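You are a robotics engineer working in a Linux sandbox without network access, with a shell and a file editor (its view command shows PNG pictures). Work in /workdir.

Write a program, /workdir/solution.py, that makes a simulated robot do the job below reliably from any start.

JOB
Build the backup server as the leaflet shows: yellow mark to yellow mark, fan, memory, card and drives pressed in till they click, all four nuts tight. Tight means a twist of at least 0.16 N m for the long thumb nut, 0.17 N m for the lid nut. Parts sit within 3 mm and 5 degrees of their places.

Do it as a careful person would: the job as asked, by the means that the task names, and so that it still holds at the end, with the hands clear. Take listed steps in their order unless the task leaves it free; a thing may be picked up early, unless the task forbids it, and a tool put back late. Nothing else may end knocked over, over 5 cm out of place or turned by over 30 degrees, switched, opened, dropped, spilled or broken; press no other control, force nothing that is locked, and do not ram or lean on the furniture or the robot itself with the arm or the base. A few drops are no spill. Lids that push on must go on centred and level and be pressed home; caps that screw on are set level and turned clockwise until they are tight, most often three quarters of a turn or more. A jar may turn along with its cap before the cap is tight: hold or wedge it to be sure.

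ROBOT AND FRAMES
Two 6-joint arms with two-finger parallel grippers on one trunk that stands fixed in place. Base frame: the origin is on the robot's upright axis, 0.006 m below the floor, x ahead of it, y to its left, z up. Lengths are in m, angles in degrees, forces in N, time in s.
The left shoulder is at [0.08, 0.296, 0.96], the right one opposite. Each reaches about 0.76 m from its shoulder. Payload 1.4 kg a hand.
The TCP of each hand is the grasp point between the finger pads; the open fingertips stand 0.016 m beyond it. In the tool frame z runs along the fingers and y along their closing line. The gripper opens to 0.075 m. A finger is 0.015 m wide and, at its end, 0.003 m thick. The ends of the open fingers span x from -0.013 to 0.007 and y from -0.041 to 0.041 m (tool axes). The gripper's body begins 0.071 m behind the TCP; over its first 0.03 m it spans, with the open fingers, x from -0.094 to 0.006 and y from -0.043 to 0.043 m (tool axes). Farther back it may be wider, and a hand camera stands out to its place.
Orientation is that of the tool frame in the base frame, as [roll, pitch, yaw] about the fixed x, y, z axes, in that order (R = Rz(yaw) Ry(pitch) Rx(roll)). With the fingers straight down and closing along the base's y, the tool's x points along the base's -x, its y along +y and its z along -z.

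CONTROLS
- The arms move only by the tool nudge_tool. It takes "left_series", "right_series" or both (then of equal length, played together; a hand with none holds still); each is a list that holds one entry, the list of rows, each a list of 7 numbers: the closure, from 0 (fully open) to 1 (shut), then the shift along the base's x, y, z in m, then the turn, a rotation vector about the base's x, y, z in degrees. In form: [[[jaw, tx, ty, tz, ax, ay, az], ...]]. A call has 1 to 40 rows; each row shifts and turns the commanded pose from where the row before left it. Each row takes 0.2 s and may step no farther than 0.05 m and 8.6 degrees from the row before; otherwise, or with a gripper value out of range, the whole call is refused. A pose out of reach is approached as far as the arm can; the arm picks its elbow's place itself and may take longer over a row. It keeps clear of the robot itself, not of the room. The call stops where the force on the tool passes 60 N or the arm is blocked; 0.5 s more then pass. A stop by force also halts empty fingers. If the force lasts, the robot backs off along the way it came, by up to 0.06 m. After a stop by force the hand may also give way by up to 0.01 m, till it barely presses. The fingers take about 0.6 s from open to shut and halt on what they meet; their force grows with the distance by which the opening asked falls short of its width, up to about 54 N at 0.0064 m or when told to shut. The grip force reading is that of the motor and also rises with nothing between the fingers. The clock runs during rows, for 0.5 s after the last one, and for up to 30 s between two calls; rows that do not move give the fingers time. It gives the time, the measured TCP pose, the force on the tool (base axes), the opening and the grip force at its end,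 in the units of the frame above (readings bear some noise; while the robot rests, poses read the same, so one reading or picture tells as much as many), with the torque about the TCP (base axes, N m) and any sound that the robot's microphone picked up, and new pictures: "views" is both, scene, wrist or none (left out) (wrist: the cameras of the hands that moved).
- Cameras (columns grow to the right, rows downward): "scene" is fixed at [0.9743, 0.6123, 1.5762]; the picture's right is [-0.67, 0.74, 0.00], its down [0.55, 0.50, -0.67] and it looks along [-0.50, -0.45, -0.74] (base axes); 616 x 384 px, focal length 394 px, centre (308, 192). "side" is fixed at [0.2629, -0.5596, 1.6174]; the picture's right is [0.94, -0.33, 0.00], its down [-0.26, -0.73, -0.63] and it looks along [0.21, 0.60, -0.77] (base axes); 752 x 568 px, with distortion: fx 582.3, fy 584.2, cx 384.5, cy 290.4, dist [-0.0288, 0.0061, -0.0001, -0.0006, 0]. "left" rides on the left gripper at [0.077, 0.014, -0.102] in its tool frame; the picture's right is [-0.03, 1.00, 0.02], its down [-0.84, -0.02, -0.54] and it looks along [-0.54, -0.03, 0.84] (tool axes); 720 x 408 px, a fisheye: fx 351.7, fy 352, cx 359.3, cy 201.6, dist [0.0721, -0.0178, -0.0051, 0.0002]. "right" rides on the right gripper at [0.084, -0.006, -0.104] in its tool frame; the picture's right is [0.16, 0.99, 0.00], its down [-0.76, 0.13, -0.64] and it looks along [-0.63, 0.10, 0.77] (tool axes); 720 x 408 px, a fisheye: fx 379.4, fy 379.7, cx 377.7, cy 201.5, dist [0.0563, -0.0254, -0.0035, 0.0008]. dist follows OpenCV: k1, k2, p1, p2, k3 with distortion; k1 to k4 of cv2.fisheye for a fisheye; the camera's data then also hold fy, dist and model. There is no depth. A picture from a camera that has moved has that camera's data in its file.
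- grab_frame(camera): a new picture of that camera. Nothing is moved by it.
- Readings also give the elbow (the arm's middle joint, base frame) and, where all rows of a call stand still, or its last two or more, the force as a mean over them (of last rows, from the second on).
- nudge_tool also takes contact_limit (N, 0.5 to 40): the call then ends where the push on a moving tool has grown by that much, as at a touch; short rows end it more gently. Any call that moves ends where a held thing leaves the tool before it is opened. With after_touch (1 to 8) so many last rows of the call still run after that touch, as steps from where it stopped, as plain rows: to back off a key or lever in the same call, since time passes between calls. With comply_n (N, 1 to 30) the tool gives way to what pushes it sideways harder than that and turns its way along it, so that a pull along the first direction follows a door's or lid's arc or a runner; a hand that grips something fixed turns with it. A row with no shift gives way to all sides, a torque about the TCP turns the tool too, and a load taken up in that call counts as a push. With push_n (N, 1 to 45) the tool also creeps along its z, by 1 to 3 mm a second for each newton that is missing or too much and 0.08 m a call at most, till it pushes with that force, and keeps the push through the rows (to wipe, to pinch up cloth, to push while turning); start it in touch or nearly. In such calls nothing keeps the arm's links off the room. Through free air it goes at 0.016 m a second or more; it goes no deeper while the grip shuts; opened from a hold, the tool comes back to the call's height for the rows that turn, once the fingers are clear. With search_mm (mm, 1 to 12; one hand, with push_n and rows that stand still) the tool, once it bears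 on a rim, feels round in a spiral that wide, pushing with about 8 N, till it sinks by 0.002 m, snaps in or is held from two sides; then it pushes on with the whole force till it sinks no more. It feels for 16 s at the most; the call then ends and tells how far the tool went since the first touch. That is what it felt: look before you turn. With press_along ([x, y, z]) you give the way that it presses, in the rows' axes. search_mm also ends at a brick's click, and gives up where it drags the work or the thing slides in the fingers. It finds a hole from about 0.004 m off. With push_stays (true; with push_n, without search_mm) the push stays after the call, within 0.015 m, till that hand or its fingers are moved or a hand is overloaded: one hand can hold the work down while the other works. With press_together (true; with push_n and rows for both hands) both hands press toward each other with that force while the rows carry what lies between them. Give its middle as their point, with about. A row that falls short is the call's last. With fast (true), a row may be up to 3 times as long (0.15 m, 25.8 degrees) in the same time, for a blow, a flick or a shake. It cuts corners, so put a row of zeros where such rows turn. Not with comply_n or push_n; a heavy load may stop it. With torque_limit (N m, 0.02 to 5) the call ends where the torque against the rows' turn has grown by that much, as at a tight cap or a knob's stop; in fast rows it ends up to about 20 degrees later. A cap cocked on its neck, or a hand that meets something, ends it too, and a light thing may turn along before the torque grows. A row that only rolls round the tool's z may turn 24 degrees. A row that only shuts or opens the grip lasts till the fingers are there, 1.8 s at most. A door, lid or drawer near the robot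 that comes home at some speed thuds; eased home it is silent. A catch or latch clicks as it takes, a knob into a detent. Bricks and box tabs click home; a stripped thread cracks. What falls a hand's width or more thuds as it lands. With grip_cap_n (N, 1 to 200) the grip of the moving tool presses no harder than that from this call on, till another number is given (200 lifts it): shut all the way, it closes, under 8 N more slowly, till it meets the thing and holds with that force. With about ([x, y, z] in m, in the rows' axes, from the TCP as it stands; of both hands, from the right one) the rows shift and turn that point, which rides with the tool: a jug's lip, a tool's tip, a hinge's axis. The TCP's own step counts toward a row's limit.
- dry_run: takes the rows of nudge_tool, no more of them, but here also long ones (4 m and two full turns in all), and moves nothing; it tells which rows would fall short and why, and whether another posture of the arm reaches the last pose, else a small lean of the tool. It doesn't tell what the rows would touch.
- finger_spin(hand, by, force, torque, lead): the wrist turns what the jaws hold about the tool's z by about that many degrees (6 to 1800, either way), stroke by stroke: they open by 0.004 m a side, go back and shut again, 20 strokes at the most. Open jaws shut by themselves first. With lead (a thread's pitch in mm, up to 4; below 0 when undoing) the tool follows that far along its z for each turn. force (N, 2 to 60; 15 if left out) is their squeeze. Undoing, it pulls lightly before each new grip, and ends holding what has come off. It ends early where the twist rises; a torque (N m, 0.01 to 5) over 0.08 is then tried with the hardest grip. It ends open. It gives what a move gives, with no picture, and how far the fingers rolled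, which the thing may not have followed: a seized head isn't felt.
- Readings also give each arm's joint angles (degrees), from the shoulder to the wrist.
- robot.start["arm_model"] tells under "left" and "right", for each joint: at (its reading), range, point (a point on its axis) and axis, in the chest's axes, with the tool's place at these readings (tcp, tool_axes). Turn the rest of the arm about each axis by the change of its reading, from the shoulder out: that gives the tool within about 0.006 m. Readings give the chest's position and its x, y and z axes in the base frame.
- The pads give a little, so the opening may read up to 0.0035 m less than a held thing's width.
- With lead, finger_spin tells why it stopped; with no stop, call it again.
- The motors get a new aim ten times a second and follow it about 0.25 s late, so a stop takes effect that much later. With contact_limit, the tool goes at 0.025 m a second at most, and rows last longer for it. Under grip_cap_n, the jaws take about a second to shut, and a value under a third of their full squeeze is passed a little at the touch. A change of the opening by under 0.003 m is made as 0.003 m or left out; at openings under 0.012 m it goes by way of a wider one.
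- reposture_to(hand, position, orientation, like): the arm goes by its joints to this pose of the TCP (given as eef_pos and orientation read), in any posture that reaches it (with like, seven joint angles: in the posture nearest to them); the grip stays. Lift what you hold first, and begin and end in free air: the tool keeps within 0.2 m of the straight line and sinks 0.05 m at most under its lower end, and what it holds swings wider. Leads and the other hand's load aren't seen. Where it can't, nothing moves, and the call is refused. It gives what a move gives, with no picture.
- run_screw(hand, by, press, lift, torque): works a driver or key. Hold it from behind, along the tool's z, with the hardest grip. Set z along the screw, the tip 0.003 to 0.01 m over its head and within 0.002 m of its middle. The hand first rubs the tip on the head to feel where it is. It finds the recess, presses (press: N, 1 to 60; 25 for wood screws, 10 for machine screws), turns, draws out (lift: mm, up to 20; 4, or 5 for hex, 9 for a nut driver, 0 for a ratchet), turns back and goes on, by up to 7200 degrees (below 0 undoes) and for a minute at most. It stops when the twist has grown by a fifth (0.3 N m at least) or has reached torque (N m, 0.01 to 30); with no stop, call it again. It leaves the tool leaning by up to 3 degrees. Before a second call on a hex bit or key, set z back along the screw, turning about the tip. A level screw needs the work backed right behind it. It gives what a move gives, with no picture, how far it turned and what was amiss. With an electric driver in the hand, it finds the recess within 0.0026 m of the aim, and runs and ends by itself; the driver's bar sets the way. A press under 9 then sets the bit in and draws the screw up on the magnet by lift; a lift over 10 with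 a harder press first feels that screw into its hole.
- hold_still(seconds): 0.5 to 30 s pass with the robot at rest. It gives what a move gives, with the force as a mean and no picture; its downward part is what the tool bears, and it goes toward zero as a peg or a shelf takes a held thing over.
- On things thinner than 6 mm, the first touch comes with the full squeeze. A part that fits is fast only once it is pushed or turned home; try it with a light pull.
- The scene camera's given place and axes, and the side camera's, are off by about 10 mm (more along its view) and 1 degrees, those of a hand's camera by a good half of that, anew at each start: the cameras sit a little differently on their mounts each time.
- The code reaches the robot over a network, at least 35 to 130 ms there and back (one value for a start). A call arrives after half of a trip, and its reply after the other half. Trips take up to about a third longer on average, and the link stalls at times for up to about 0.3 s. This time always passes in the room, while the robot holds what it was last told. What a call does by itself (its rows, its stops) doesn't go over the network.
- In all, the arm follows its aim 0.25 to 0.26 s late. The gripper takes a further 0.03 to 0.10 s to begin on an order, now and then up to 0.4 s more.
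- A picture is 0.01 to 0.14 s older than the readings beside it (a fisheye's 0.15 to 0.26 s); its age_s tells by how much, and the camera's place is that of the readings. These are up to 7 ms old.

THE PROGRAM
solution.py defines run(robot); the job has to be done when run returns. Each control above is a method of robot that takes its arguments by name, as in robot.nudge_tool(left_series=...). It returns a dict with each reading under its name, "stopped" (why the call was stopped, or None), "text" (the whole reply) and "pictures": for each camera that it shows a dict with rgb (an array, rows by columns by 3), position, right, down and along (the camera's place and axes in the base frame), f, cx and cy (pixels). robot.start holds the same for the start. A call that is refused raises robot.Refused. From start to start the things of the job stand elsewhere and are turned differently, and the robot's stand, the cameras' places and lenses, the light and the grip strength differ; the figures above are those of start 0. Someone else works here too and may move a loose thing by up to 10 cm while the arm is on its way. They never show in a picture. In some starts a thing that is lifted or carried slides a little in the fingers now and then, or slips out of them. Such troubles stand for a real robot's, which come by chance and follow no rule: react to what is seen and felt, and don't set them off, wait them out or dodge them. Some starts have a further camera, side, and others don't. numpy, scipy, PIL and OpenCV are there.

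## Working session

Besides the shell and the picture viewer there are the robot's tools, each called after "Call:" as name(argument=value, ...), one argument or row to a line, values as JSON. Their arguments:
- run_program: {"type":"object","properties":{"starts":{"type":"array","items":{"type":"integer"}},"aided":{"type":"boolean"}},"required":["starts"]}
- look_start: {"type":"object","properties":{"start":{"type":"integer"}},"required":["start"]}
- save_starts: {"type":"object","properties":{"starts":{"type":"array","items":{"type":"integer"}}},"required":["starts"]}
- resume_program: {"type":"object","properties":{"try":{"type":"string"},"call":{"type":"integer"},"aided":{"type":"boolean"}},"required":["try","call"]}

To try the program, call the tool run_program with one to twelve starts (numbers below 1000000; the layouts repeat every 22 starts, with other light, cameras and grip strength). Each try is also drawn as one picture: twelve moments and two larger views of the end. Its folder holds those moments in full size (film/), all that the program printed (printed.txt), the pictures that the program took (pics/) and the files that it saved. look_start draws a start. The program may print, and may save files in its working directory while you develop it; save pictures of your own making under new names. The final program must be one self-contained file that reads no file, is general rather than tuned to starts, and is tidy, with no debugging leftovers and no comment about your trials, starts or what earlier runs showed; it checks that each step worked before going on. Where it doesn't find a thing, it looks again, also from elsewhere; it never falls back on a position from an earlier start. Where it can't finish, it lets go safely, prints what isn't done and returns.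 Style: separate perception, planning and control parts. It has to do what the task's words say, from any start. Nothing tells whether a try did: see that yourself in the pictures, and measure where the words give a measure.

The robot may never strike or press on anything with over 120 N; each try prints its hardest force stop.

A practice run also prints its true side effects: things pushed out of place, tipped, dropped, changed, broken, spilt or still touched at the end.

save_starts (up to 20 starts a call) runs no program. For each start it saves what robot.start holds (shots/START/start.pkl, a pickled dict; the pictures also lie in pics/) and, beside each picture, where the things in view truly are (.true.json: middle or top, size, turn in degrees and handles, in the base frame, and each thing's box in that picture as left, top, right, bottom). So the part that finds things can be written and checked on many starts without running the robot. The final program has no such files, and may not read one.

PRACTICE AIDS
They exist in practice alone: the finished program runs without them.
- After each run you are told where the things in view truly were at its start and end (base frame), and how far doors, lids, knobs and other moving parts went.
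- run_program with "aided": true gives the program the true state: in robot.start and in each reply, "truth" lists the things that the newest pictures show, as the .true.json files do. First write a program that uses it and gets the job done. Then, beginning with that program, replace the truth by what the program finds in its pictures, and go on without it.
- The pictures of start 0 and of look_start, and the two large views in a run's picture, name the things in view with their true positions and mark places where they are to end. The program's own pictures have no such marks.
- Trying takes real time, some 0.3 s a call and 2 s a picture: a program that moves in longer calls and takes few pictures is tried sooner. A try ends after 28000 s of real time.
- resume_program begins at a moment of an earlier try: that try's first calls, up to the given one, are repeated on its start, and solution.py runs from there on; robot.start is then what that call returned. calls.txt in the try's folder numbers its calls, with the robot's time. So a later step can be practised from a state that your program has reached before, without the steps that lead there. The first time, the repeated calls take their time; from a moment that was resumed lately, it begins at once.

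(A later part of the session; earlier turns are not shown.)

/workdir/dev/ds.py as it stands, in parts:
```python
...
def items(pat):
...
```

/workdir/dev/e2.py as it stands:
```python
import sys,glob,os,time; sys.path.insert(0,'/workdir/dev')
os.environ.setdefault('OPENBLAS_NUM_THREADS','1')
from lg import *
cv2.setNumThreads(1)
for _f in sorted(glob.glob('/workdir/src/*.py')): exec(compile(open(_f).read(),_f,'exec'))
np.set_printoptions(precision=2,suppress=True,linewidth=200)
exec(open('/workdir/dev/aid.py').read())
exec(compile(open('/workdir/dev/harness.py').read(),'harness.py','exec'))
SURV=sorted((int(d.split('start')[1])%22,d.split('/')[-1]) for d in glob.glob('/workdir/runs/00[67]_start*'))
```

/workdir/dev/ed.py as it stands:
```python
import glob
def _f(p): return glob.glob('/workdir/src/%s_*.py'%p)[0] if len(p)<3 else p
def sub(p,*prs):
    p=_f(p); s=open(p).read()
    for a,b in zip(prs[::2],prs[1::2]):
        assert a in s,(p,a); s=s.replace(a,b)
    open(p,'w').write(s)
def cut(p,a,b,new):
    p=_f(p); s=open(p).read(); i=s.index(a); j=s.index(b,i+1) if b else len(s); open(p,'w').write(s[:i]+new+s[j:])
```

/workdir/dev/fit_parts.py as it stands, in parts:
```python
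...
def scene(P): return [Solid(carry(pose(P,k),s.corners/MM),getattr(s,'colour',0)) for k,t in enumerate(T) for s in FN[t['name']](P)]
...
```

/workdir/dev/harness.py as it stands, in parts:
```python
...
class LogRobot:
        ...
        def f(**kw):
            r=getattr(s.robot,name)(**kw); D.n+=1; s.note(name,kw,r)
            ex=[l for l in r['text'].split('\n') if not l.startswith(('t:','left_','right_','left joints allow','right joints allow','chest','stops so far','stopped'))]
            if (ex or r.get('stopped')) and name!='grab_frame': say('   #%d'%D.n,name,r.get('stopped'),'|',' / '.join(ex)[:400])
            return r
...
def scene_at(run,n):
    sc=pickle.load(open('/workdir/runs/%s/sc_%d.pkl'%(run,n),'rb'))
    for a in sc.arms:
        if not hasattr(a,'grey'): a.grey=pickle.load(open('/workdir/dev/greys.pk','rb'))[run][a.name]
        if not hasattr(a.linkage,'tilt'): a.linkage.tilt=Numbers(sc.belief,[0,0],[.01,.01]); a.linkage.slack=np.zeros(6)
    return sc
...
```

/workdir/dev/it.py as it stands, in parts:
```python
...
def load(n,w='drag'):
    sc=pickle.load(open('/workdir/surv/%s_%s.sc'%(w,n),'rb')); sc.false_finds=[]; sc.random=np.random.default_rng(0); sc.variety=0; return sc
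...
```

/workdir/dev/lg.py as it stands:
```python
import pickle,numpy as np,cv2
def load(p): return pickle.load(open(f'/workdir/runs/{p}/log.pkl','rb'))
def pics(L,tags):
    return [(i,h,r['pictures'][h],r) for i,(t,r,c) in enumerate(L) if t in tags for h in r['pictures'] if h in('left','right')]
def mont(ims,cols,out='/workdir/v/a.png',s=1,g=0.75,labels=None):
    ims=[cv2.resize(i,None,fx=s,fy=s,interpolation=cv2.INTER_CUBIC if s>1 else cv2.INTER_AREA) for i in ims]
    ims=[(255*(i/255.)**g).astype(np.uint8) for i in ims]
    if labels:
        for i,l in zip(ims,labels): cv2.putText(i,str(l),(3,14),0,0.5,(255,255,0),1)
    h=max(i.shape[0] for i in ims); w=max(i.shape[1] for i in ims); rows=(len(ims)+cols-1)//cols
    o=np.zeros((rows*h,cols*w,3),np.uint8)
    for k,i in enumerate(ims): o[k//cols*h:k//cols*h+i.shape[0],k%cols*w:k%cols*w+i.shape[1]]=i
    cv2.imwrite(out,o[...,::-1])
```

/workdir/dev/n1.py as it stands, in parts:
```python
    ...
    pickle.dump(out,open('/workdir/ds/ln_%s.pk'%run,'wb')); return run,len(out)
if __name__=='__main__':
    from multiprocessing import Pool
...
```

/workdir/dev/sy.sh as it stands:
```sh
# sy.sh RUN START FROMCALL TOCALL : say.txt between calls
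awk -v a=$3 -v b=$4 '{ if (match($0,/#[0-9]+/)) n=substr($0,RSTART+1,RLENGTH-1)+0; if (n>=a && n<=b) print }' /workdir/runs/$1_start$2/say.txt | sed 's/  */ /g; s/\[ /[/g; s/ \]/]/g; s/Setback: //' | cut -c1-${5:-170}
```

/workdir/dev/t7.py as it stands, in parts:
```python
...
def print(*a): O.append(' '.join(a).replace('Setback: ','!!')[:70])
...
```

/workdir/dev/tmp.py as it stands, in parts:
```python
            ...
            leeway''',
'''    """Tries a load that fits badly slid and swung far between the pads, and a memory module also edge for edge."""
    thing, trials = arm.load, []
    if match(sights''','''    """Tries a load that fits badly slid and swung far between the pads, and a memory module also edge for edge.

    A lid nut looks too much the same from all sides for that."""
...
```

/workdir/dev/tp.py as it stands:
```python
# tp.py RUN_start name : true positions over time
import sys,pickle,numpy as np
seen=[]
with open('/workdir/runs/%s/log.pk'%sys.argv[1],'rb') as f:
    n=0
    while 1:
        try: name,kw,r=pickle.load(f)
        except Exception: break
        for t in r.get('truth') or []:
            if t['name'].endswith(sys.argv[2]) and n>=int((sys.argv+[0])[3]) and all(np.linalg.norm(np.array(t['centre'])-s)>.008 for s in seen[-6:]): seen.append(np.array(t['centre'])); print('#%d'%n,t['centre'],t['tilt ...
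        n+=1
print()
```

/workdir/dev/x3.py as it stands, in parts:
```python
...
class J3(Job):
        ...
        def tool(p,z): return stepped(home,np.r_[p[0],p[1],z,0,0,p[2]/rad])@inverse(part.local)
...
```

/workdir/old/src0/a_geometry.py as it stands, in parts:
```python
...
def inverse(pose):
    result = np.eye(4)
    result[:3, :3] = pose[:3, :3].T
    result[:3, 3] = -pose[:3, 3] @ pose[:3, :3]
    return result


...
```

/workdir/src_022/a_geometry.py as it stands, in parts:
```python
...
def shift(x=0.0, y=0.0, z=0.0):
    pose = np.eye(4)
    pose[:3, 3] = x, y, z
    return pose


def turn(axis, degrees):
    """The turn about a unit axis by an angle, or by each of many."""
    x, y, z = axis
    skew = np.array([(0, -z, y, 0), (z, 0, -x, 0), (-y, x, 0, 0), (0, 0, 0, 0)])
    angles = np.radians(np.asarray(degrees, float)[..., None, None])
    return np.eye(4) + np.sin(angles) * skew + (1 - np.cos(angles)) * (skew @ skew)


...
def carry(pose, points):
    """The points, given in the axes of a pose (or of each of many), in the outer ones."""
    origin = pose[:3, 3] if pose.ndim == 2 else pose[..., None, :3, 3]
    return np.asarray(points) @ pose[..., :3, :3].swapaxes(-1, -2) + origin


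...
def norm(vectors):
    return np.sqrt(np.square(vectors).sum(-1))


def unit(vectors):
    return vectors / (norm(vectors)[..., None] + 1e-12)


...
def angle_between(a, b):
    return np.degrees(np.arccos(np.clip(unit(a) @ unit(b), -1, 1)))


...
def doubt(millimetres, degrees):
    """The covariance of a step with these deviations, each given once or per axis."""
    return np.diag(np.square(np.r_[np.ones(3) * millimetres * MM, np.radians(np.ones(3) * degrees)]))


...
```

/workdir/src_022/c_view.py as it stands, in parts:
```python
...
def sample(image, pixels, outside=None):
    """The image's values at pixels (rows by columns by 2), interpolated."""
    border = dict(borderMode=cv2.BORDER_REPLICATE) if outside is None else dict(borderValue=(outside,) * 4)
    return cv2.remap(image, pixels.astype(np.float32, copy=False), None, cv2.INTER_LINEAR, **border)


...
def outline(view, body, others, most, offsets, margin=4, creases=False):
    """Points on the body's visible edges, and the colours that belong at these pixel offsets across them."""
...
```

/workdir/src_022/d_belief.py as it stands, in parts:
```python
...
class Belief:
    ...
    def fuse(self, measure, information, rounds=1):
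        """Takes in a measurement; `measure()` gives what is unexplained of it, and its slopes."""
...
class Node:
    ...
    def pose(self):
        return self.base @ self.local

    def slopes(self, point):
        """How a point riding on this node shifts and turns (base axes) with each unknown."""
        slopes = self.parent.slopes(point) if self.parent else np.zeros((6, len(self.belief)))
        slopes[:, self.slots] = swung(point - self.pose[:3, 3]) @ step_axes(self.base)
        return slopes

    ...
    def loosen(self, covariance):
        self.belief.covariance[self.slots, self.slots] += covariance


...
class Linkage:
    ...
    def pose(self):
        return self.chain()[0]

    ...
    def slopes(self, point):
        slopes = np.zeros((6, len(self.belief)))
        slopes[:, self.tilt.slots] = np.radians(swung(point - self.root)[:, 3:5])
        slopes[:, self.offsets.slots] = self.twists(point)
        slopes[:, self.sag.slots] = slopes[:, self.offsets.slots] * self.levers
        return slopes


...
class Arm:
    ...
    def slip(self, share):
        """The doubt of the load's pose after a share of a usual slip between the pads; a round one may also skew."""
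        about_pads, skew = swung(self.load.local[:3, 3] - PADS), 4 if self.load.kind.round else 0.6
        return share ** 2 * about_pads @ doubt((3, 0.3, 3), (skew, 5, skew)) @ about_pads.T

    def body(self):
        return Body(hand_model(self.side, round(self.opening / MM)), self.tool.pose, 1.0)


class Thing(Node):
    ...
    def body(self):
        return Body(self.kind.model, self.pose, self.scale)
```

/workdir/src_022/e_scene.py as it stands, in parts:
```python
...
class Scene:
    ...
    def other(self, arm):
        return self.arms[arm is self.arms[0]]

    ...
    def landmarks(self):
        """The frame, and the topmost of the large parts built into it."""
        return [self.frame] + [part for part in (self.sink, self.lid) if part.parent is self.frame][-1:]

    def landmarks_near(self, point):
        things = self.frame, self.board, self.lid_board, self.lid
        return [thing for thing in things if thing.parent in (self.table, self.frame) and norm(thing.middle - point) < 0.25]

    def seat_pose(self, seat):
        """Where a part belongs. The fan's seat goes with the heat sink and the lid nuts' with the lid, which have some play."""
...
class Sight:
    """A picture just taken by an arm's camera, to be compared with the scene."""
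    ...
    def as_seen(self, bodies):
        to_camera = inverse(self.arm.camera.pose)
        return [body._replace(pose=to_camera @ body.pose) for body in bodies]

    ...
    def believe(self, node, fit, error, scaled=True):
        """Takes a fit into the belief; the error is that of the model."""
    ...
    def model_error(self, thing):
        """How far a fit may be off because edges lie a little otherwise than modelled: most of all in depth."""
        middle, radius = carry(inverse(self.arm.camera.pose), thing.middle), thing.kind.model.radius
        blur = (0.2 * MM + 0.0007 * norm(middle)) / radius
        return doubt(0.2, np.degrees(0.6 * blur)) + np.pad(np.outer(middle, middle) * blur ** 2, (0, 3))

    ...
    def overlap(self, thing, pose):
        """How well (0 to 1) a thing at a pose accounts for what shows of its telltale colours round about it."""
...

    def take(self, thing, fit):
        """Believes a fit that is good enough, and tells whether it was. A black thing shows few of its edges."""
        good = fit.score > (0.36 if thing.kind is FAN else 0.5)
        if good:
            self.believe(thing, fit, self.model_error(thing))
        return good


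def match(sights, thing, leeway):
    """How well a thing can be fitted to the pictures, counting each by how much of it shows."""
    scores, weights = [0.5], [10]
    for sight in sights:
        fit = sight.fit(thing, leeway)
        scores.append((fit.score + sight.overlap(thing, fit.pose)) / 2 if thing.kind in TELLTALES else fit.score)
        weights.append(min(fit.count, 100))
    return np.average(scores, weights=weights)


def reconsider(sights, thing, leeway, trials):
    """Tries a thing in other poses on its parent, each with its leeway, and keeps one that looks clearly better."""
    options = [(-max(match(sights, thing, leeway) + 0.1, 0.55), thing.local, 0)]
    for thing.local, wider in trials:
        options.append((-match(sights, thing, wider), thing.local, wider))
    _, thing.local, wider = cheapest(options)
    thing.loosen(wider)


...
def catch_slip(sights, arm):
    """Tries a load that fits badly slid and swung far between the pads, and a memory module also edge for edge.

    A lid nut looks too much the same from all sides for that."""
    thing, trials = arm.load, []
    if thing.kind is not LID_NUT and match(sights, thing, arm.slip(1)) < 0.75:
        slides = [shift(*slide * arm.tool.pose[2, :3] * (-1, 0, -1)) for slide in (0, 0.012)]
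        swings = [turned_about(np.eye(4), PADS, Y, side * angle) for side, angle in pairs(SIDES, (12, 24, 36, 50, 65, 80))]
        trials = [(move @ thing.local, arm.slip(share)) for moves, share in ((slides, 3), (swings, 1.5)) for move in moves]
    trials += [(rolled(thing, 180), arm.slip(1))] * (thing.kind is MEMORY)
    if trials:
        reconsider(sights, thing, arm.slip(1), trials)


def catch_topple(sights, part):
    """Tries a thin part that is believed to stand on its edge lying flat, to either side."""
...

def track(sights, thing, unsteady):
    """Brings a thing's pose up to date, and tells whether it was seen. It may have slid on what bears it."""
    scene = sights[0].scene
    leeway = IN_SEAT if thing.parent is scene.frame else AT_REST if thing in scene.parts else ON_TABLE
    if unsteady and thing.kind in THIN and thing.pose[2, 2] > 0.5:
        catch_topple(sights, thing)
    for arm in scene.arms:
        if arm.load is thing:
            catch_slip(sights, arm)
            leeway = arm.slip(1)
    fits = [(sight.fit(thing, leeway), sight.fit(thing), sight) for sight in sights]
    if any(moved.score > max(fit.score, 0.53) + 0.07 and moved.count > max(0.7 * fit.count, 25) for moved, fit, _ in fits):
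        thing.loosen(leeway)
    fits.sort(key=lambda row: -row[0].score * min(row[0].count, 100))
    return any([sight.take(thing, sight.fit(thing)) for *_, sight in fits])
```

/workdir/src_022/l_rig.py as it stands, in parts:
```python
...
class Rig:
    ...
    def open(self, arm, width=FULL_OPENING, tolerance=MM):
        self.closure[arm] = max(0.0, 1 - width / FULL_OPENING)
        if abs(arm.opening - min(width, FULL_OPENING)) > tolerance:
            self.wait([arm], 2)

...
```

```bash
cd /workdir/dev && cat > n2.py <<'E'
from e2 import *
def cases(f):
    run=f.split('ln_')[1][:-3]
    for k,st,i,tr,pics,t in pickle.load(open(f,'rb')):
        sc=scene_at(run,k); yield run,k,st,sc,sc.parts[i],tr,[Sight(sc,a,pics[a.name]) for a in sc.arms if a.name in pics],t
def one(f):
    E={}
    for run,k,st,sc,p,tr,S,t in cases(f):
        if tr is None or tr[1][4]>30: continue
        arm,=[a for a in sc.arms if a.load]; own=[s for s in S if s.arm is arm]
        p.loosen(doubt((5,.3,5),2)); arm.tool.loosen(doubt(5,1))
        for th in sc.landmarks()+[p]: track(own,th,False)
        off=lambda:(inverse(sc.seat_pose(SEATS[st]))@p.pose)[:3,3]*1e3
        T=tr[1][:3]; e1=off()-T
        sc.belief.fuse(lambda:(np.array([(T[2]-.8-off()[2])*MM]),(p.slopes(p.pose[:3,3])-sc.lid.slopes(p.pose[:3,3]))[2:3]),np.eye(1)/(.3*MM)**2)
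        E.setdefault(st,[]).append(np.r_[tr[0][:3]-T,e1,off()-T,tr[1][4]])
    return ['%s %d n%d '%(f[-15:-3].replace('_start',':')[-7:],st,len(v))+' | '.join(' '.join('%4.1f'%x for x in np.median(v,0)[i:i+3]) for i in (0,3,6,9)) for st,v in E.items()]
if __name__=='__main__':
    from multiprocessing import Pool
    with Pool(2) as p:
        for o in p.imap(one,sorted(glob.glob('/workdir/ds/ln_0%s*.pk'%sys.argv[1]))):
            if o: print('   '.join(o))
E
time python n2.py '[12][9012]'
```

```text
019:112 11 n4 -0.1  0.1 -0.9 | -1.8 -0.3  0.3 | -2.1 -0.8 -0.8 |  2.5   019:112 12 n9  0.4 -1.7 -0.4 | -0.8 -5.5  0.6 | -0.8 -7.2 -0.4 |  8.0
019:118 11 n6 -0.7  1.1  0.2 |  0.7  0.2 -0.1 |  1.6 -0.4 -0.8 |  1.0   019:118 12 n6 -0.4  0.9 -1.2 |  1.3 -1.1 -0.6 |  1.4 -1.0 -0.8 |  0.5
019:125 11 n8 -0.1  1.8 -1.6 | -0.2  2.3 -2.4 | -1.1  0.1 -0.8 |  2.0   019:125 12 n5 -1.5  0.6 -1.3 | -1.2  1.4 -2.1 | -2.3  1.0 -0.8 |  5.0
019:129 11 n5  0.6  0.0 -1.2 | -0.2 -0.8 -0.8 | -0.2 -0.8 -0.8 |  1.0   019:129 12 n6  1.0 -0.6 -0.4 | -0.5 -1.2  1.1 |  0.3 -3.5 -0.7 |  3.0
019:131 11 n6 -0.2  0.4 -2.3 | -1.3  0.3  0.1 | -2.3  1.4 -0.7 |  3.0
020:134 11 n7 -2.0 -2.6 -4.3 | -1.5 -1.2 -2.2 | -0.7  0.0 -0.8 |  1.0   020:134 12 n3 -0.8  1.5  1.6 | -2.9  3.9  0.3 | -3.6  4.7 -0.8 |  3.0
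020:137 11 n6  1.8 -0.8  0.9 |  1.4 -0.9 -0.2 |  1.0 -1.5 -0.8 |  4.5   020:137 12 n5 -0.3  0.3  0.6 | -0.0  0.8  0.5 |  0.5  1.8 -0.8 |  5.0
020:145 11 n7  0.3 -0.9 -0.7 |  0.7 -0.4 -0.3 |  0.3 -0.2 -0.8 |  1.0   020:145 12 n6 -1.8  0.6  0.4 | -2.1  0.9 -1.1 | -2.1  0.8 -0.8 |  2.5
020:146 11 n5 -1.3  0.1 -0.1 | -1.2  0.5 -0.3 | -1.2  0.1 -0.8 |  3.0
020:152 11 n5 -0.4  1.2  0.8 | -0.6  1.3 -0.1 | -1.2  1.0 -0.8 |  3.0   020:152 12 n7  0.7 -1.1  0.7 |  0.8 -0.8  0.6 | -0.9 -0.3 -0.8 |  3.0
020:153 11 n7 -6.2  3.2  4.8 | -5.4  4.1  4.0 | -7.5  7.9 -0.7 | 29.0
022:157 11 n6  0.1 -0.2 -0.7 |  1.9  2.0 -2.5 | -0.1  0.5 -0.9 |  2.0   022:157 12 n5 -0.5 -0.2 -1.2 | -0.9 -0.1 -1.3 | -0.4 -0.3 -0.8 |  2.0
022:158 11 n4  1.4 -1.7 -0.1 |  1.2 -1.4 -0.6 |  1.0 -1.8 -0.8 |  4.0   022:158 12 n5  1.0 -0.9 -0.3 |  0.9 -1.0 -0.6 |  0.8 -0.7 -0.8 |  3.0
022:160 11 n8  0.4 -1.8 -0.6 |  0.5 -1.9 -0.7 |  0.5 -2.0 -0.8 |  1.5   022:160 12 n7 -0.1  0.7 -1.2 | -0.6  0.6 -0.7 | -0.6  0.6 -0.8 |  4.0
022:161 11 n5 -0.2 -0.5  0.9 | -0.1 -0.4  0.4 |  0.8 -0.2 -0.8 |  1.0   022:161 12 n5  0.7 -1.0  0.2 | -0.2 -1.0  0.7 |  0.9 -0.7 -0.8 |  5.0
022:162 11 n5  0.0 -0.2  0.8 |  0.2 -0.1  0.9 |  2.1 -0.8 -0.7 |  1.0   022:162 12 n5  1.7  1.5 -5.9 |  0.2  0.6 -1.4 | -0.3  0.1 -0.8 |  1.0
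real	0m22.187s
user	0m40.152s
sys	0m0.569s
```

```bash
cd /workdir/dev && cat > n3.py <<'E'
from n2 import *
def one(f):
    E=[]
    for run,k,st,sc,p,tr,S,t in cases(f):
        if tr is None or tr[1][4]>12 or len(S)<2: continue
        arm,=[a for a in sc.arms if a.load]; own=[s for s in S if s.arm is arm]; w,=[s for s in S if s.arm is not arm]
        for th in sc.landmarks(): track(S,th,False)
        p.loosen(doubt((1.5,.3,1.5),2)); track(own,p,False)
        off=lambda:(inverse(sc.seat_pose(SEATS[st]))@p.pose)[:3,3]*1e3-tr[1][:3]+(0,0,.5)
        e1=off(); fit=w.fit(p)
        if fit.count: w.believe(p,fit,w.model_error(p)); E.append((fit.score,fit.count,fit.share,norm(e1),norm(off()),norm(p.middle-w.arm.camera.pose[:3,3])))
    return E
if __name__=='__main__':
    from multiprocessing import Pool
    with Pool(2) as p: E=np.array(sum(p.map(one,sorted(glob.glob('/workdir/ds/ln_0%s*.pk'%sys.argv[1]))),[]))
    for c,nm,b in ((0,'score',(0,.5,.6,.7,.8,.9,1.1)),(1,'count',(0,25,35,45,60,200)),(2,'share',(0,.3,.45,.6,.75,1.1)),(5,'dist',(0,.2,.25,.3,.5))):
        for lo,hi in zip(b,b[1:]):
            s=(E[:,c]>=lo)&(E[:,c]<hi)
            if s.any(): print(nm,lo,s.sum(),'own %.1f/%.1f both %.1f/%.1f'%(*np.percentile(E[s,3],[50,90]),*np.percentile(E[s,4],[50,90])))
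E
python n3.py '[12][89012]'; sed -n '/^def vantages/,/^def [a-u]/p' ../src/h_paths.py
```

```text
score 0 30 own 2.5/5.3 both 2.5/7.1
score 0.5 16 own 2.2/4.9 both 3.3/7.2
score 0.6 16 own 2.1/3.1 both 2.2/3.1
score 0.7 29 own 2.2/3.0 both 2.1/2.8
score 0.8 86 own 1.6/3.0 both 1.5/2.5
score 0.9 59 own 1.5/3.7 both 1.4/2.6
count 0 17 own 1.6/3.9 both 2.1/3.0
count 25 24 own 1.9/2.5 both 1.7/2.4
count 35 53 own 1.7/3.9 both 1.6/3.5
count 45 79 own 1.8/3.2 both 1.6/3.6
count 60 63 own 1.9/3.8 both 2.1/4.6
share 0 11 own 1.6/4.1 both 2.1/2.8
share 0.3 32 own 2.0/4.5 both 1.8/2.7
share 0.45 59 own 1.7/3.5 both 1.6/3.9
share 0.6 82 own 1.9/3.7 both 1.9/3.6
share 0.75 52 own 1.9/2.8 both 2.0/4.7
dist 0 56 own 1.6/2.9 both 1.4/2.7
dist 0.2 32 own 1.2/2.3 both 1.3/2.0
dist 0.25 65 own 2.1/4.6 both 2.0/3.1
dist 0.3 83 own 2.1/3.9 both 2.2/6.4
def vantages(scene, arm, points, facing):
    """Tool poses, best first, from which the arm's camera sees the points and the server.

    It had best look along the facing line, if there is one, and from another side than the other camera."""
    other, middle = scene.other(arm), points.mean(0)
    bearings = turn(Z, range(0, 360, 20))[:, None] @ turn(Y, (112, 125, 140, 155)) @ turn(Z, -90)
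    eyes = (shift(*middle) @ bearings.reshape(-1, 1, 4, 4) @ [shift(z=-d) for d in (0.2, 0.245, 0.285, 0.33, 0.4, 0.48)]).reshape(-1, 4, 4)
    cameras = eyes[:, None] @ (turn(Z, range(0, 360, 30))[:, None] @ turn(X, (-20, -11, -2))).reshape(-1, 4, 4)
    bodies, to_cameras = scene.bodies(without=[arm.load]), inverse(cameras)

    def seen(point):
        blockers = [body._replace(pose=shift(*-point) @ body.pose) for body in bodies + [other.body()]]
        right, down, _ = np.moveaxis(unit(carry(to_cameras, [point])[..., 0, :]), -1, 0)
        above_fingers = (down > -0.48) & (down < 0.05) & (abs(right) < 0.72)
        return above_fingers & np.isinf(cast(blockers, unit(eyes[:, :3, 3] - point))[0])[:, None]

    shares = [np.mean([seen(point) for point in group], 0) for group in (points, np.vstack(list(map(outposts, scene.landmarks()))))]
    alike = eyes[:, :3, 2] @ unit(middle - other.camera.pose[:3, 3])
    costs = 2 * np.square(alike) - 4 * abs(eyes[:, :3, 2] @ facing) + 1.5 * (eyes[:, 2, 2] < -0.8)
    costs = scene.varied(costs + 15 * norm(eyes[:, :3, 3] - middle))[:, None]
    tools = cameras.reshape(-1, 4, 4) @ inverse(arm.camera.local)
    costs = (costs - 2 * np.log(shares[0] + 0.05) - 1.5 * np.log(shares[1] + 0.05)).ravel() + 0.3 * strain(arm, tools, 1)
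    neighbour = taken_by(other) + (0, 0, -0.02, 0.02)
    order = np.argsort(costs)[:np.isfinite(costs).sum()]
    for batch in np.array_split(order, 1 + len(order) // 40):
        spheres = arm_spheres(arm, arm.linkage.angles_for(tools[batch]), FULL_OPENING)
        for index in np.flatnonzero(gaps(spheres, bodies + [OFF_LIMITS]) > 0.02):
            if sphere_gaps(spheres[index][None], neighbour)[0] > 0.02:
                yield tools[batch[index]]
```

```bash
cd /workdir/dev && cat > n4.py <<'E'
from n2 import *
def rim(si,p,pose):
    b,*o=si.as_seen([p.body()]); e=outline(si.view,b._replace(pose=pose),si.hands,700,(1.2,),creases=True)
    inner=e.colours[0,0]==e.colours[0,1]
    if inner.sum()<3: return 0
    prof=sample(si.view.image,e.pixels[inner,None]+e.across[inner,None]*np.arange(-3,4)[:,None])
    return np.median(norm(np.ptp(prof,axis=1)))
def flipped(si,p):
    ray=unit(p.middle-si.arm.camera.pose[:3,3]); head=carry(p.pose,11*MM*Z)
    R=turn(ray,180); return shift(*head)@R@shift(*-head)@p.pose
def one(f):
    E=[]
    for run,k,st,sc,p,tr,S,t in cases(f):
        arm=([a for a in sc.arms if a.load] or [S[0].arm])[0]; own=[s for s in S if s.arm is arm]
        for th in sc.landmarks_near(p.middle): track(own,th,False)
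        track(own,p,False); si=own[0]; lw=doubt(1.5,6)
        a=si.fit(p,lw); ra=rim(si,p,a.pose); tl=angle_between(p.pose[:3,2],Z)
        p.local=inverse(p.base)@flipped(si,p); b=si.fit(p,lw); rb=rim(si,p,b.pose)
        E.append((run[:3]+':'+run[9:],k,round(tl),t['tilt'],round(a.score,2),round(b.score,2),round(ra),round(rb)))
    return E
if __name__=='__main__':
    from multiprocessing import Pool
    with Pool(2) as p: E=sum(p.map(one,sorted(glob.glob('/workdir/ds/ln_0%s*.pk'%sys.argv[1]))),[])
    G=np.array([e[4:] for e in E if abs(e[2]-e[3])<15]); print(len(G),np.percentile(G,[0,2,10,50,90,100],axis=0).T, np.percentile(G[:,3]/G[:,2],[50,90,98,100]))
    for e in E:
        if abs(e[2]-e[3])>=15 or e[7]>.8*e[6]: print(*e,end='; ')
E
python n4.py '[12][89012]'
```

```text
431 [[  0.     0.53   0.75   0.88   0.96   1.  ]
 [  0.     0.38   0.49   0.72   0.86   1.  ]
 [  0.     6.    28.    62.    98.   139.  ]
 [  0.     0.     4.     7.    29.   155.  ]] [nan nan nan nan]
018:100 1071 89 85 0.77 0.76 94 107; 018:100 1083 1 2 0.83 0.8 84 96; 018:100 1084 0 2 0.95 0.77 81 95; 018:104 1249 88 0 0.45 0.42 0 76; 018:88 1212 0 0 0.0 0.06 3 8; 018:88 1249 4 6 0.74 0.49 13 21; 018:88 1264 1 0 0.84 0.59 87 71; 018:91 957 4 2 0.94 0.56 42 35; 018:91 970 1 2 0.87 0.54 53 52; 018:91 976 1 0 0.87 0.58 34 51; 018:94 898 2 0 0.63 0.6 6 24; 018:94 902 2 0 0.71 0.73 5 16; 018:97 1008 10 10 0.97 0.88 0 62; 018:99 828 1 0 0.61 0.48 18 15; 018:99 914 4 1 0.85 0.55 58 57; 019:112 1494 11 3 0.87 0.4 10 13; 019:112 1498 1 8 0.75 0.67 9 23; 019:112 1506 1 8 0.77 0.66 6 16; 019:112 1513 6 8 0.76 0.45 0 38; 019:112 1519 1 8 0.84 0.56 8 15; 019:117 1156 2 0 0.14 0.27 4 5; 019:117 1178 90 0 0.84 0.54 14 40; 019:117 1181 89 0 0.94 0.63 15 6; 019:117 1189 86 0 0.93 0.46 31 6; 019:117 1191 1 4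 0.89 0.53 21 82; 019:118 1145 0 0 0.82 0.7 33 37; 019:129 1296 1 1 0.84 0.49 18 16; 019:131 1329 0 3 0.86 0.51 13 22; 019:131 1330 1 3 0.88 0.57 17 19; 019:131 1340 1 3 0.82 0.51 20 20; 019:131 1345 0 3 0.78 0.62 16 24; 019:131 1374 1 57 0.64 0.66 3 16; 019:131 1380 1 57 0.56 0.64 4 4; 020:134 1406 1 2 0.99 0.52 35 36; 020:134 1410 4 3 0.95 0.56 38 38; 020:137 1321 8 0 0.72 0.54 9 65; 020:137 1329 12 1 0.72 0.47 15 77; 020:146 966 2 0 0.96 0.7 76 114; 020:146 977 2 2 0.26 0.39 84 143; 020:146 978 2 2 0.64 0.54 81 74; 020:146 987 2 0 0.52 0.53 71 155; 020:146 999 3 0 0.87 0.57 49 40; 020:153 1304 3 0 0.91 0.84 36 34; 022:157 966 2 1 0.9 0.47 26 28; 022:157 972 2 2 0.64 0.3 47 44; 022:157 975 0 2 0.89 0.47 43 42; 022:161 1025 1 0 0.76 0.65 31 30; 022:162 937 2 1 0.98 0.63 27 28; 022:162 1010 2 0 0.83 0.68 44 41; 022:162 1025 2 0 0.43 0.41 4 20; 022:163 799 10 85 0.76 0.78 31 32; 022:163 803 10 85 0.85 0.96 6 22; 022:163 810 9 86 0.83 0.94 3 55; 022:163 813 0 78 0.94 0.96 4 66; 022:163 816 0 77 0.89 0.97 3 71; 022:163 817 0 77 0.9 0.98 3 75; 022:163 826 1 79 0.88 0.94 3 85; 022:163 828 2 79 0.92 0.99 3 87; 022:163 831 0 80 0.93 0.98 4 76; 022:163 832 1 80 0.94 0.99 4 72; 022:163 837 0 81 0.86 0.99 4 77; 022:163 847 1 83 0.87 0.99 4 90; /workdir/dev/n4.py:24: RuntimeWarning: divide by zero encountered in divide
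  G=np.array([e[4:] for e in E if abs(e[2]-e[3])<15]); print(len(G),np.percentile(G,[0,2,10,50,90,100],axis=0).T, np.percentile(G[:,3]/G[:,2],[50,90,98,100]))
/workdir/dev/n4.py:24: RuntimeWarning: invalid value encountered in divide
  G=np.array([e[4:] for e in E if abs(e[2]-e[3])<15]); print(len(G),np.percentile(G,[0,2,10,50,90,100],axis=0).T, np.percentile(G[:,3]/G[:,2],[50,90,98,100]))
```

```bash
cd /workdir && cat src/g_survey.py | sed -n 1,175p; grep -n "def lies\|def resting\|def attitudes\|^def " src/f_charts.py; grep -n TELLTALES -A2 src/cc_colours.py | head
```

```text
# =============================================================================
# Perception: finding the things, first on the charts and then by their edges
# =============================================================================

class Survey:
    """Pictures of the table from many sides; the last reply must be the robot's latest."""

    def __init__(self, scene, replies):
        self.scene = scene
        self.shots = [(reply, arm) for reply, arm in pairs(replies, scene.arms) if arm.name in reply['pictures']]
        greys = {arm: [] for _, arm in self.shots}
        for sight in self.sights():
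            fingers = sight.view.covered(sight.as_seen([sight.arm.body()]))[::COARSE, ::COARSE]
            greys[sight.arm].append(tones_of(sight.view)[fingers])
        for arm, tones in greys.items():
            arm.grey = np.median(np.vstack(tones), axis=0)
        self.masks = [(sight.view, inverse(sight.arm.camera.pose), sight.view.covered(sight.hands)) for sight in self.sights()]

    def sights(self, indices=None):
        """Takes the arms back, in thought, to each picture in turn."""
        for index in range(len(self.shots)) if indices is None else indices:
            reply, arm = self.shots[index]
            self.scene.read(reply)
            yield Sight(self.scene, arm, reply['pictures'][arm.name])
        self.scene.read(self.shots[-1][0])

    def best_views(self, thing):
        """The pictures that show a thing, those first that show it largest and whole."""
        points, merits = carry(thing.pose, thing.kind.model.points[:60] * thing.scale), []
        for view, to_camera, hidden in self.masks:
            pixels = view.project(carry(to_camera, points))
            columns, rows = pixels[view.inside(pixels, 8)].astype(int).T
            share = np.sum(~hidden[rows, columns]) / len(points)
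            merits.append((share > 0.35) * share ** 2 / norm(carry(to_camera, thing.middle)))
        return np.argsort(merits)[::-1][:np.count_nonzero(merits)]

    def follow(self, thing, pose, leeway, most):
        """Fits a thing to the pictures, from a guess on and the best fits first, and tells how well that went."""
        thing.put(self.scene.table, pose, leeway)
        scores = dict.fromkeys(self.best_views(thing)[:most], 0.0)
        left, bar = list(scores), 0.78
        while left and bar > 0.49:
            for sight, index in zip(self.sights(tuple(left)), tuple(left)):
                fit = sight.fit(thing)
                scores[index] = fit.score * (fit.count > 15 and fit.share > 0.2)
                if scores[index] > bar and sight.take(thing, fit):
                    left.remove(index)
            bar = min(bar - 0.09, max(scores.values()) - 0.01)
        return sum(sorted(scores.values())[-3:]) / np.clip(np.count_nonzero(list(scores.values())) + 0.4, 1, 3)

    def open_cells(self, *things):
        """The cells of the chart that lie on the table, within reach, and neither under the leaflet nor near these things."""
        scene = self.scene
        cells = (scene.overhang(CHART) < 0) & (norm((abs(CHART) - scene.arms[0].linkage.root)[..., :2]) < 0.78)
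        back, aside, _ = np.moveaxis(carry(inverse(scene.leaflet), CHART), -1, 0)
        cells &= (back < 0) | (abs(aside) > 0.2 + back / 2)
        for thing in things:
            cells &= (norm((CHART - thing.middle)[..., :2]) > 0.2) | (not thing.found)
        return cells

    def find_flat(self, top, thing, allowed, leeway, least):
        """Tries a large flat thing where the top view suggests it, and keeps the best if it is good enough."""
        colours, best, where = seen_from_above(thing.kind, thing.scale), least, None
        yaws = range(0, 180, 4) if thing.kind is LID else heading(self.scene.edge[:, 1]) + np.arange(-40, 41, 4)
        for pose in itertools.islice(top.matches(colours, yaws, allowed), 4):
            pose = self.scene.table.pose @ pose @ shift(z=0.006 * (thing.kind is LID))
            if best < least + 0.25:
                with self.scene.belief.on_trial():
                    score = self.follow(thing, pose, leeway, 5)
                best, where = (score + 0.03, pose) if score > best else (best, where)
        if where is not None:
            self.follow(thing, where, leeway, None)
            top.explain(thing)

    def find_frame(self):
        """Finds the frame in single pictures, as they don't agree before it has shown how the arms truly stand."""
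        scene, leeway, greens, trials = self.scene, doubt((12, 12, 0), (0, 0, 3)), [], [(0.55, None)]
        for sight in self.sights():
            sight.fit_fingers()
            greens.append(np.sum((tones_of(sight.view) - sight.arm.grey) @ (0, 1, -0.5) < -0.45))
        if scene.frame.found:
            with scene.belief.on_trial():
                trials.append((self.follow(scene.frame, scene.frame.pose, leeway, 7) + 0.1, scene.frame.pose))
        for index in np.argsort(greens)[:-7:-1]:
            if trials[-1][0] < 0.72:
                matches = TopView(self, [index]).matches(seen_from_above(FRAME, scene.scale), range(0, 360, 4), self.open_cells())
                pose = scene.table.pose @ next(matches)
                with scene.belief.on_trial():
                    trials.append((self.follow(scene.frame, pose, leeway, 7), pose))
        pose = max(trials, key=lambda trial: trial[0])[1]
        if pose is not None:
            self.follow(scene.frame, pose, leeway, None)

    def find_workplace(self):
        """Finds the table's edge, the leaflet, the lid and the boards round the frame."""
        scene, frame, top = self.scene, self.scene.frame, TopView(self)
        top.explain(frame)
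        nearer = norm(CHART) < norm(frame.pose[:2, 3]) - 0.08
        scene.edge = next(top.matches(np.repeat([[WOOD] * 251, [TABLE] * 251], 6, axis=0), np.arange(-60, 60, 0.7), nearer))
        back, aside, _ = np.moveaxis((CHART - frame.middle) @ scene.edge[:3, :3], -1, 0)
        yaws, behind = heading(scene.edge[:, 0]) + np.arange(-24, 25, 3), (back > 0.1) & (abs(aside) < 0.2)
        scene.leaflet = next(top.matches(np.repeat([[TABLE] * 91, [WHITE] * 91], 8, axis=0), yaws, behind))
        self.find_lid(top)
        for board, other in (scene.board, scene.lid), (scene.lid_board, scene.board):
            self.find_flat(top, board, self.open_cells(frame, other) & (scene.overhang(CHART) < -0.1), ON_TABLE, 0.5)

    def find_lid(self, top):
        self.find_flat(top, self.scene.lid, self.open_cells(), doubt((8, 8, 3), (1.5, 1.5, 3)), 0.7)

    def find_part(self, chart, part):
        """Tries a part at the chart's guesses, and keeps the best if it is good enough."""
        tilt = 1.5 if part.kind.round else 5
        leeway, best, where = doubt((4, 4, 3), (tilt, tilt, 9)), 0.68, None
        for cells in itertools.islice(chart.likely_cells(part.kind), 4):
            for colour_score, pose in chart.guesses(part, cells, 6) if best < 0.85 else []:
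                odds = 0.4 * colour_score + 0.04 * (pose[2, 2] - 1) - 0.25 * (pose[2, 2] < -0.5)
                odds -= 0.15 * any(kind is part.kind and norm(place - pose[:3, 3]) < 0.02 for kind, place in self.scene.false_finds)
                if best < 0.88 + odds and colour_score > 0.08:
                    with self.scene.belief.on_trial():
                        score = self.follow(part, pose, leeway, 3)
                        if score + odds > best and not self.scene.clashes(part, 7 * MM * (score > 0.8)):
                            best, where = score + odds, part.pose
        if where is not None:
            self.follow(part, where, leeway / 4, 6)
            chart.explain(part)

    def find_parts(self):
        """Looks for all the small parts whose places aren't known."""
        chart = ColourChart(self, self.open_cells())
        for part in sorted(self.scene.parts, key=lambda part: (part.kind in (SINK, FAN), -part.kind.model.radius)):
            if not part.found and part.kind is not LID:
                self.find_part(chart, part)

    def load_board(self):
        """Turns the parts board so that its tall racks are by the drives, and lets the parts on it go with it."""
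        scene, board = self.scene, self.scene.board
        parts = [part for part in scene.parts if part.parent is scene.table]
        drives_side = sum(carry(inverse(board.pose), part.middle)[1] for part in parts if part.kind is DRIVE)
        if drives_side < 0 and not scene.riders(board):
            board.local = board.local @ turn(Z, 180)
        for part in parts:
            part.ride_on(scene.bearer(part.middle), doubt(0, 0))

    def find_all(self):
        """Checks that the known things are still there, and looks for the others."""
        scene = self.scene
        self.find_frame()
        if not scene.frame.found or any(arm.load for arm in scene.arms):
            return
        if scene.board.found:
            self.follow(scene.board, scene.board.pose, ON_TABLE, 6)
        else:
            self.find_workplace()
        for part in scene.loose_parts():
            if self.follow(part, part.pose, AT_REST / 9, 5) < (0.45 if part.kind is FAN else 0.55):
                part.parent = None
        if not scene.lid.found:
            self.find_lid(TopView(self))
        self.find_parts()
        if scene.board.found:
            self.load_board()
11:def relief(tones):
17:def seen_from_above(kind, scale):
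62:def colour_spots(kind):
17:TELLTALES = {MEMORY: [BLUE, YELLOW, GOLD], CARD: [GREEN, YELLOW], THUMB_NUT: [RED]}
18-
19-
```

```bash
cd /workdir/dev && PYTHONPATH=. python - <<'E'
from ed import *
sub('e','''    def take(self, thing, fit):
        """Believes a fit that is good enough, and tells whether it was. A black thing shows few of its edges."""
        good = fit.score > (0.36 if thing.kind is FAN else 0.5)
''','''    def blankness(self, thing, pose):
        """How little (0 to 1) shows of the rims that a thing at a pose would have within its outline."""
        edges = outline(self.view, thing.body()._replace(pose=pose), self.hands, 700, (1.2,), creases=True)
        inner = np.equal(*edges.colours[0])
        if inner.sum() < 3:
            return 0.3
        profiles = sample(self.view.image, edges.pixels[inner, None] + edges.across[inner, None] * np.arange(-3, 4)[:, None])
        return 1 / (1 + np.median(norm(np.ptp(profiles, axis=1))) / 20)

    def take(self, thing, fit):
        """Believes a fit that is good enough, and tells whether it was.

        A black thing shows few of its edges, and a lid nut in the other hand is easily taken for the fingers round it."""
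        half_hidden = thing.kind is LID_NUT and thing is self.scene.other(self.arm).load
        good = fit.score > (0.36 if thing.kind is FAN else 0.7 if half_hidden else 0.5)
''','''        scores.append((fit.score + sight.overlap(thing, fit.pose)) / 2 if thing.kind in TELLTALES else fit.score)
''','''        score = (fit.score + sight.overlap(thing, fit.pose)) / 2 if thing.kind in TELLTALES else fit.score
        scores.append(score - sight.blankness(thing, fit.pose) / 4 if thing.kind is LID_NUT else score)
''','''    """Tries a load that fits badly slid and swung far between the pads, and a memory module also edge for edge.

    A lid nut looks too much the same from all sides for that."""
    thing, trials = arm.load, []
    if thing.kind is not LID_NUT and match(sights, thing, arm.slip(1)) < 0.75:
''','''    """Tries a load that fits badly slid and swung far between the pads, and a memory module also edge for edge."""
    thing, trials = arm.load, []
    if match(sights, thing, arm.slip(1)) < 0.75:
''','''    if unsteady and thing.kind in THIN and thing.pose[2, 2] > 0.5:
        catch_topple(sights, thing)
''','''    if unsteady and thing.kind in THIN and thing.pose[2, 2] > 0.5:
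        catch_topple(sights, thing)
    if unsteady and thing.kind is LID_NUT:
        catch_tumble(sights, thing)
''','''def track(sights''','''def catch_tumble(sights, nut):
    """Tries a lid nut upright and on its side, turned every way: its outline is much the same in all of these."""
    skin, head = nut.kind.model.skin * nut.scale, np.array(nut.kind.pinches[0].middle) * MM
    trials = []
    for lie in np.eye(4), *(turn(Z, range(0, 360, 30)) @ turn(Y, 87)):
        drop = carry(lie, skin)[:, 2].min() - carry(nut.local, skin)[:, 2].min()
        trials.append((shift(*(carry(nut.local, head) - carry(lie, head))[:2], -drop) @ lie, AT_REST))
    reconsider(sights, nut, AT_REST, trials)


def track(sights''')
E
cat > n5.py <<'E'
from n2 import *
def one(f):
    E=[]
    for run,k,st,sc,p,tr,S,t in cases(f):
        for th in sc.landmarks_near(p.middle): track(S,th,False)
        held=any(a.load for a in sc.arms); z=p.pose[:3,2]; tl=angle_between(z,Z); lw=p.parent is S[0].arm.tool and S[0].arm.slip(1)
        lw=[a.slip(1) for a in sc.arms if a.load]+[AT_REST]; m0=match(S,p,lw[0])
        track(S,p,not held)
        E.append((run[:3]+':'+run[9:],k,'H'*held,round(tl),t['tilt'],round(angle_between(p.pose[:3,2],Z)),round(m0,2),round(match(S,p,lw[0]),2),round(angle_between(p.pose[:3,2],z))))
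    return E
if __name__=='__main__':
    from multiprocessing import Pool
    with Pool(2) as p: E=sum(p.map(one,sorted(glob.glob('/workdir/ds/ln_0%s*.pk'%sys.argv[1]))),[])
    print(len(E),np.percentile([e[6] for e in E],[2,10,25,50,90]))
    for e in E:
        if abs(e[3]-e[4])>=15 or e[8]>15: print(*e[:8],end='; ')
E
time python n5.py '[12][89012]'
```

```text
449 [0.37 0.58 0.68 0.75 0.85]
018:104 1249  88 0 1 0.41 0.76; 018:97 1017 H 0 0 76 0.58 0.56; 019:117 1178  90 0 90 0.69 0.72; 019:117 1181  90 0 89 0.75 0.75; 019:117 1189 H 89 0 86 0.76 0.76; 019:131 1374  1 57 76 0.41 0.65; 019:131 1380  1 57 83 0.37 0.53; 020:134 1272 H 1 1 22 0.57 0.16; 020:137 1329 H 5 1 69 0.59 0.63; 020:145 1128  5 0 76 0.59 0.4; 020:146 987  0 0 97 0.41 0.59; 020:153 1318 H 2 0 90 0.3 0.61; 020:153 1325 H 2 0 16 0.31 0.57; 020:153 1331 H 2 0 21 0.34 0.58; 020:153 1334 H 1 19 14 0.55 0.73; 022:163 799  2 85 89 0.56 0.75; 022:163 803  10 85 85 0.62 0.79; 022:163 810 H 9 86 84 0.63 0.82; 022:163 813 H 1 78 76 0.63 0.87; 022:163 816 H 1 77 47 0.53 0.74; 022:163 817 H 0 77 76 0.6 0.91; 022:163 826 H 1 79 76 0.66 0.78; 022:163 828 H 2 79 77 0.67 0.74; 022:163 831 H 0 80 77 0.69 0.84; 022:163 832 H 0 80 81 0.73 0.79; 022:163 837 H 0 81 78 0.65 0.75; 022:163 847 H 1 83 81 0.64 0.91; 
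real	2m36.559s
user	4m59.694s
sys	0m1.326s
```

```bash
cd /workdir/dev && cat > n6.py <<'E'
from n2 import *
import e2
def rec(sights,thing,leeway,trials):
    l=thing.local; m=match(sights,thing,leeway); o=[]
    for thing.local,w in trials: o.append(match(sights,thing,w))
    thing.local=l; print('%.2f'%m,(np.array(o)*100).round().astype(int))
e2.reconsider=rec
for a in sys.argv[1:]:
    r,s,*ks=a.split(':')
    for run,k,st,sc,p,tr,S,t in cases('/workdir/ds/ln_0%s_start%s.pk'%(r,s)):
        if str(k) in ks:
            for th in sc.landmarks_near(p.middle): track(S,th,False)
            print(s,k,t['tilt'],end=' '); track(S,p,not any(a.load for a in sc.arms))
E
python n6.py 18:97:1017 20:134:1272 20:137:1329 20:145:1128 20:146:987 20:153:1318 19:117:1178:1181 22:163:799:803:810:816:826 18:100:1071
```

```text
97 1017 0 0.58 [42 65 57 67 54 60 49 53 64 67 61 58 69 60]
134 1272 1 0.57 [70 72 63 58 42 35 48 52 48 46 54 40 44 45]
137 1329 1 0.59 [53 55 57 50 38 16 56 50 61 54 45 52 70 56]
145 1128 0 0.59 [59 41 50 25 36 42 41 50 42 50 71 45 40]
146 987 0 0.41 [54 37 40 52 48 49 52 54 56 59 48 36 36]
153 1318 0 0.30 [55 43 51 47 44 38 39 66 50 59 54 48 40 20]
117 1178 0 0.69 [39 14 23 68 68 32 22 24  7 23 30 11 31]
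117 1181 0 0.75 [48 31 18 69 77 27 28 31 31 35 19 30 32]
163 799 85 0.56 [54 38 30 40 32 47 76 72 41 46 37 43 27]
163 803 85 0.62 [65 58 48 38 35 36 78 75 37 41 36 47 64]
163 810 86 0.63 [65 62 66 66 46 26 32 53 57 70 71 84 82 81]
163 816 77 0.53 [73 50 56 64 50 44 58 58 65 66 63 88 87 67]
163 826 79 0.66 [54 43 52 56 59 50 55 52 66 67 44 58 78 80]
100 1071 85 0.78 [42 55 46 49 57 49 86 70 38 54 54 47 73]
```

```bash
cd /workdir/dev && PYTHONPATH=. python - <<'E'
from ed import *
sub('e','''+ 0.1, 0.55), thing.local, 0)]''','''+ 0.1, 0.75 if thing.kind is LID_NUT else 0.55), thing.local, 0)]''')
E
sh sy.sh 022 163 28 42 150; sh sy.sh 022 163 762 776 150 | grep -v checkp; python tp.py 022_start163 "server lid" | cut -c1-400; grep -n "force\b.*stop\|stopped" ../runs/022_start16[23]/say.txt | cut -c1-200
```

```text
 #31 look l:nut 0.98/66 d2.4
 in hand [-1. -0.2 0.8 0.6 -0.4 0.1]
 #33 look l:board 0.92/259 d1.9 l:lid 0.99/261 d2.9 MISS frame
 #34 look l:nut 0.97/71 d1.6
* slid #762 board [0.43 -0.29 -85.35] [0.5 -0.29 -84.04] off [3. 11. -1.]
 step bring_frame 
* STEP 10 server lid
* pick #762 lid l(lean 10 off 2 wedge 0) slant 10
 #764 look l:board 1.00/143 d5.8 l:lid 1.00/269 d0.5 l:lid 1.00/269 d0.1
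 #767 look l:lid 1.00/237 d0.9
 miss [0.3 -0.6 -1.6 -0.1 0.2 0.1]
 width 12.7/12.0 52.1
 lift 0 24
 #775 look l:lid 0.97/244 d0.4
 in hand [-0.7 0.1 -1.8 0. -0.2 0.1]
 vantage True el 23 d 0.33 apart 103 cpu 0.2
#0 [0.53, 0.28, 0.763] 0; #774 [0.523, 0.28, 0.787] 2; #776 [0.39, -0.033, 0.884] 2; #779 [0.391, -0.036, 0.874] 0; #782 [0.391, -0.036, 0.863] 0; #787 [0.392, -0.037, 0.855] 0; #789 [0.392, -0.038, 0.844] 0; 
../runs/022_start162/say.txt:266:   #560 nudge_tool stopped in row 4 (right hand): the force on the tool passed its limit at 60 N (the readings are from after the stop); the commanded pose is now the 
../runs/022_start162/say.txt:553:   #1022 nudge_tool stopped in row 5 (right hand): the held thing left the tool; the commanded pose is now the measured one | 
../runs/022_start162/say.txt:554:!! #1022 Setback: stopped in row 5 (right hand): the held thing left the tool.
../runs/022_start163/say.txt:338:   #632 nudge_tool stopped in row 4 (right hand): the force on the tool passed its limit at 63 N (the readings are from after the stop); the commanded pose is now the 
```

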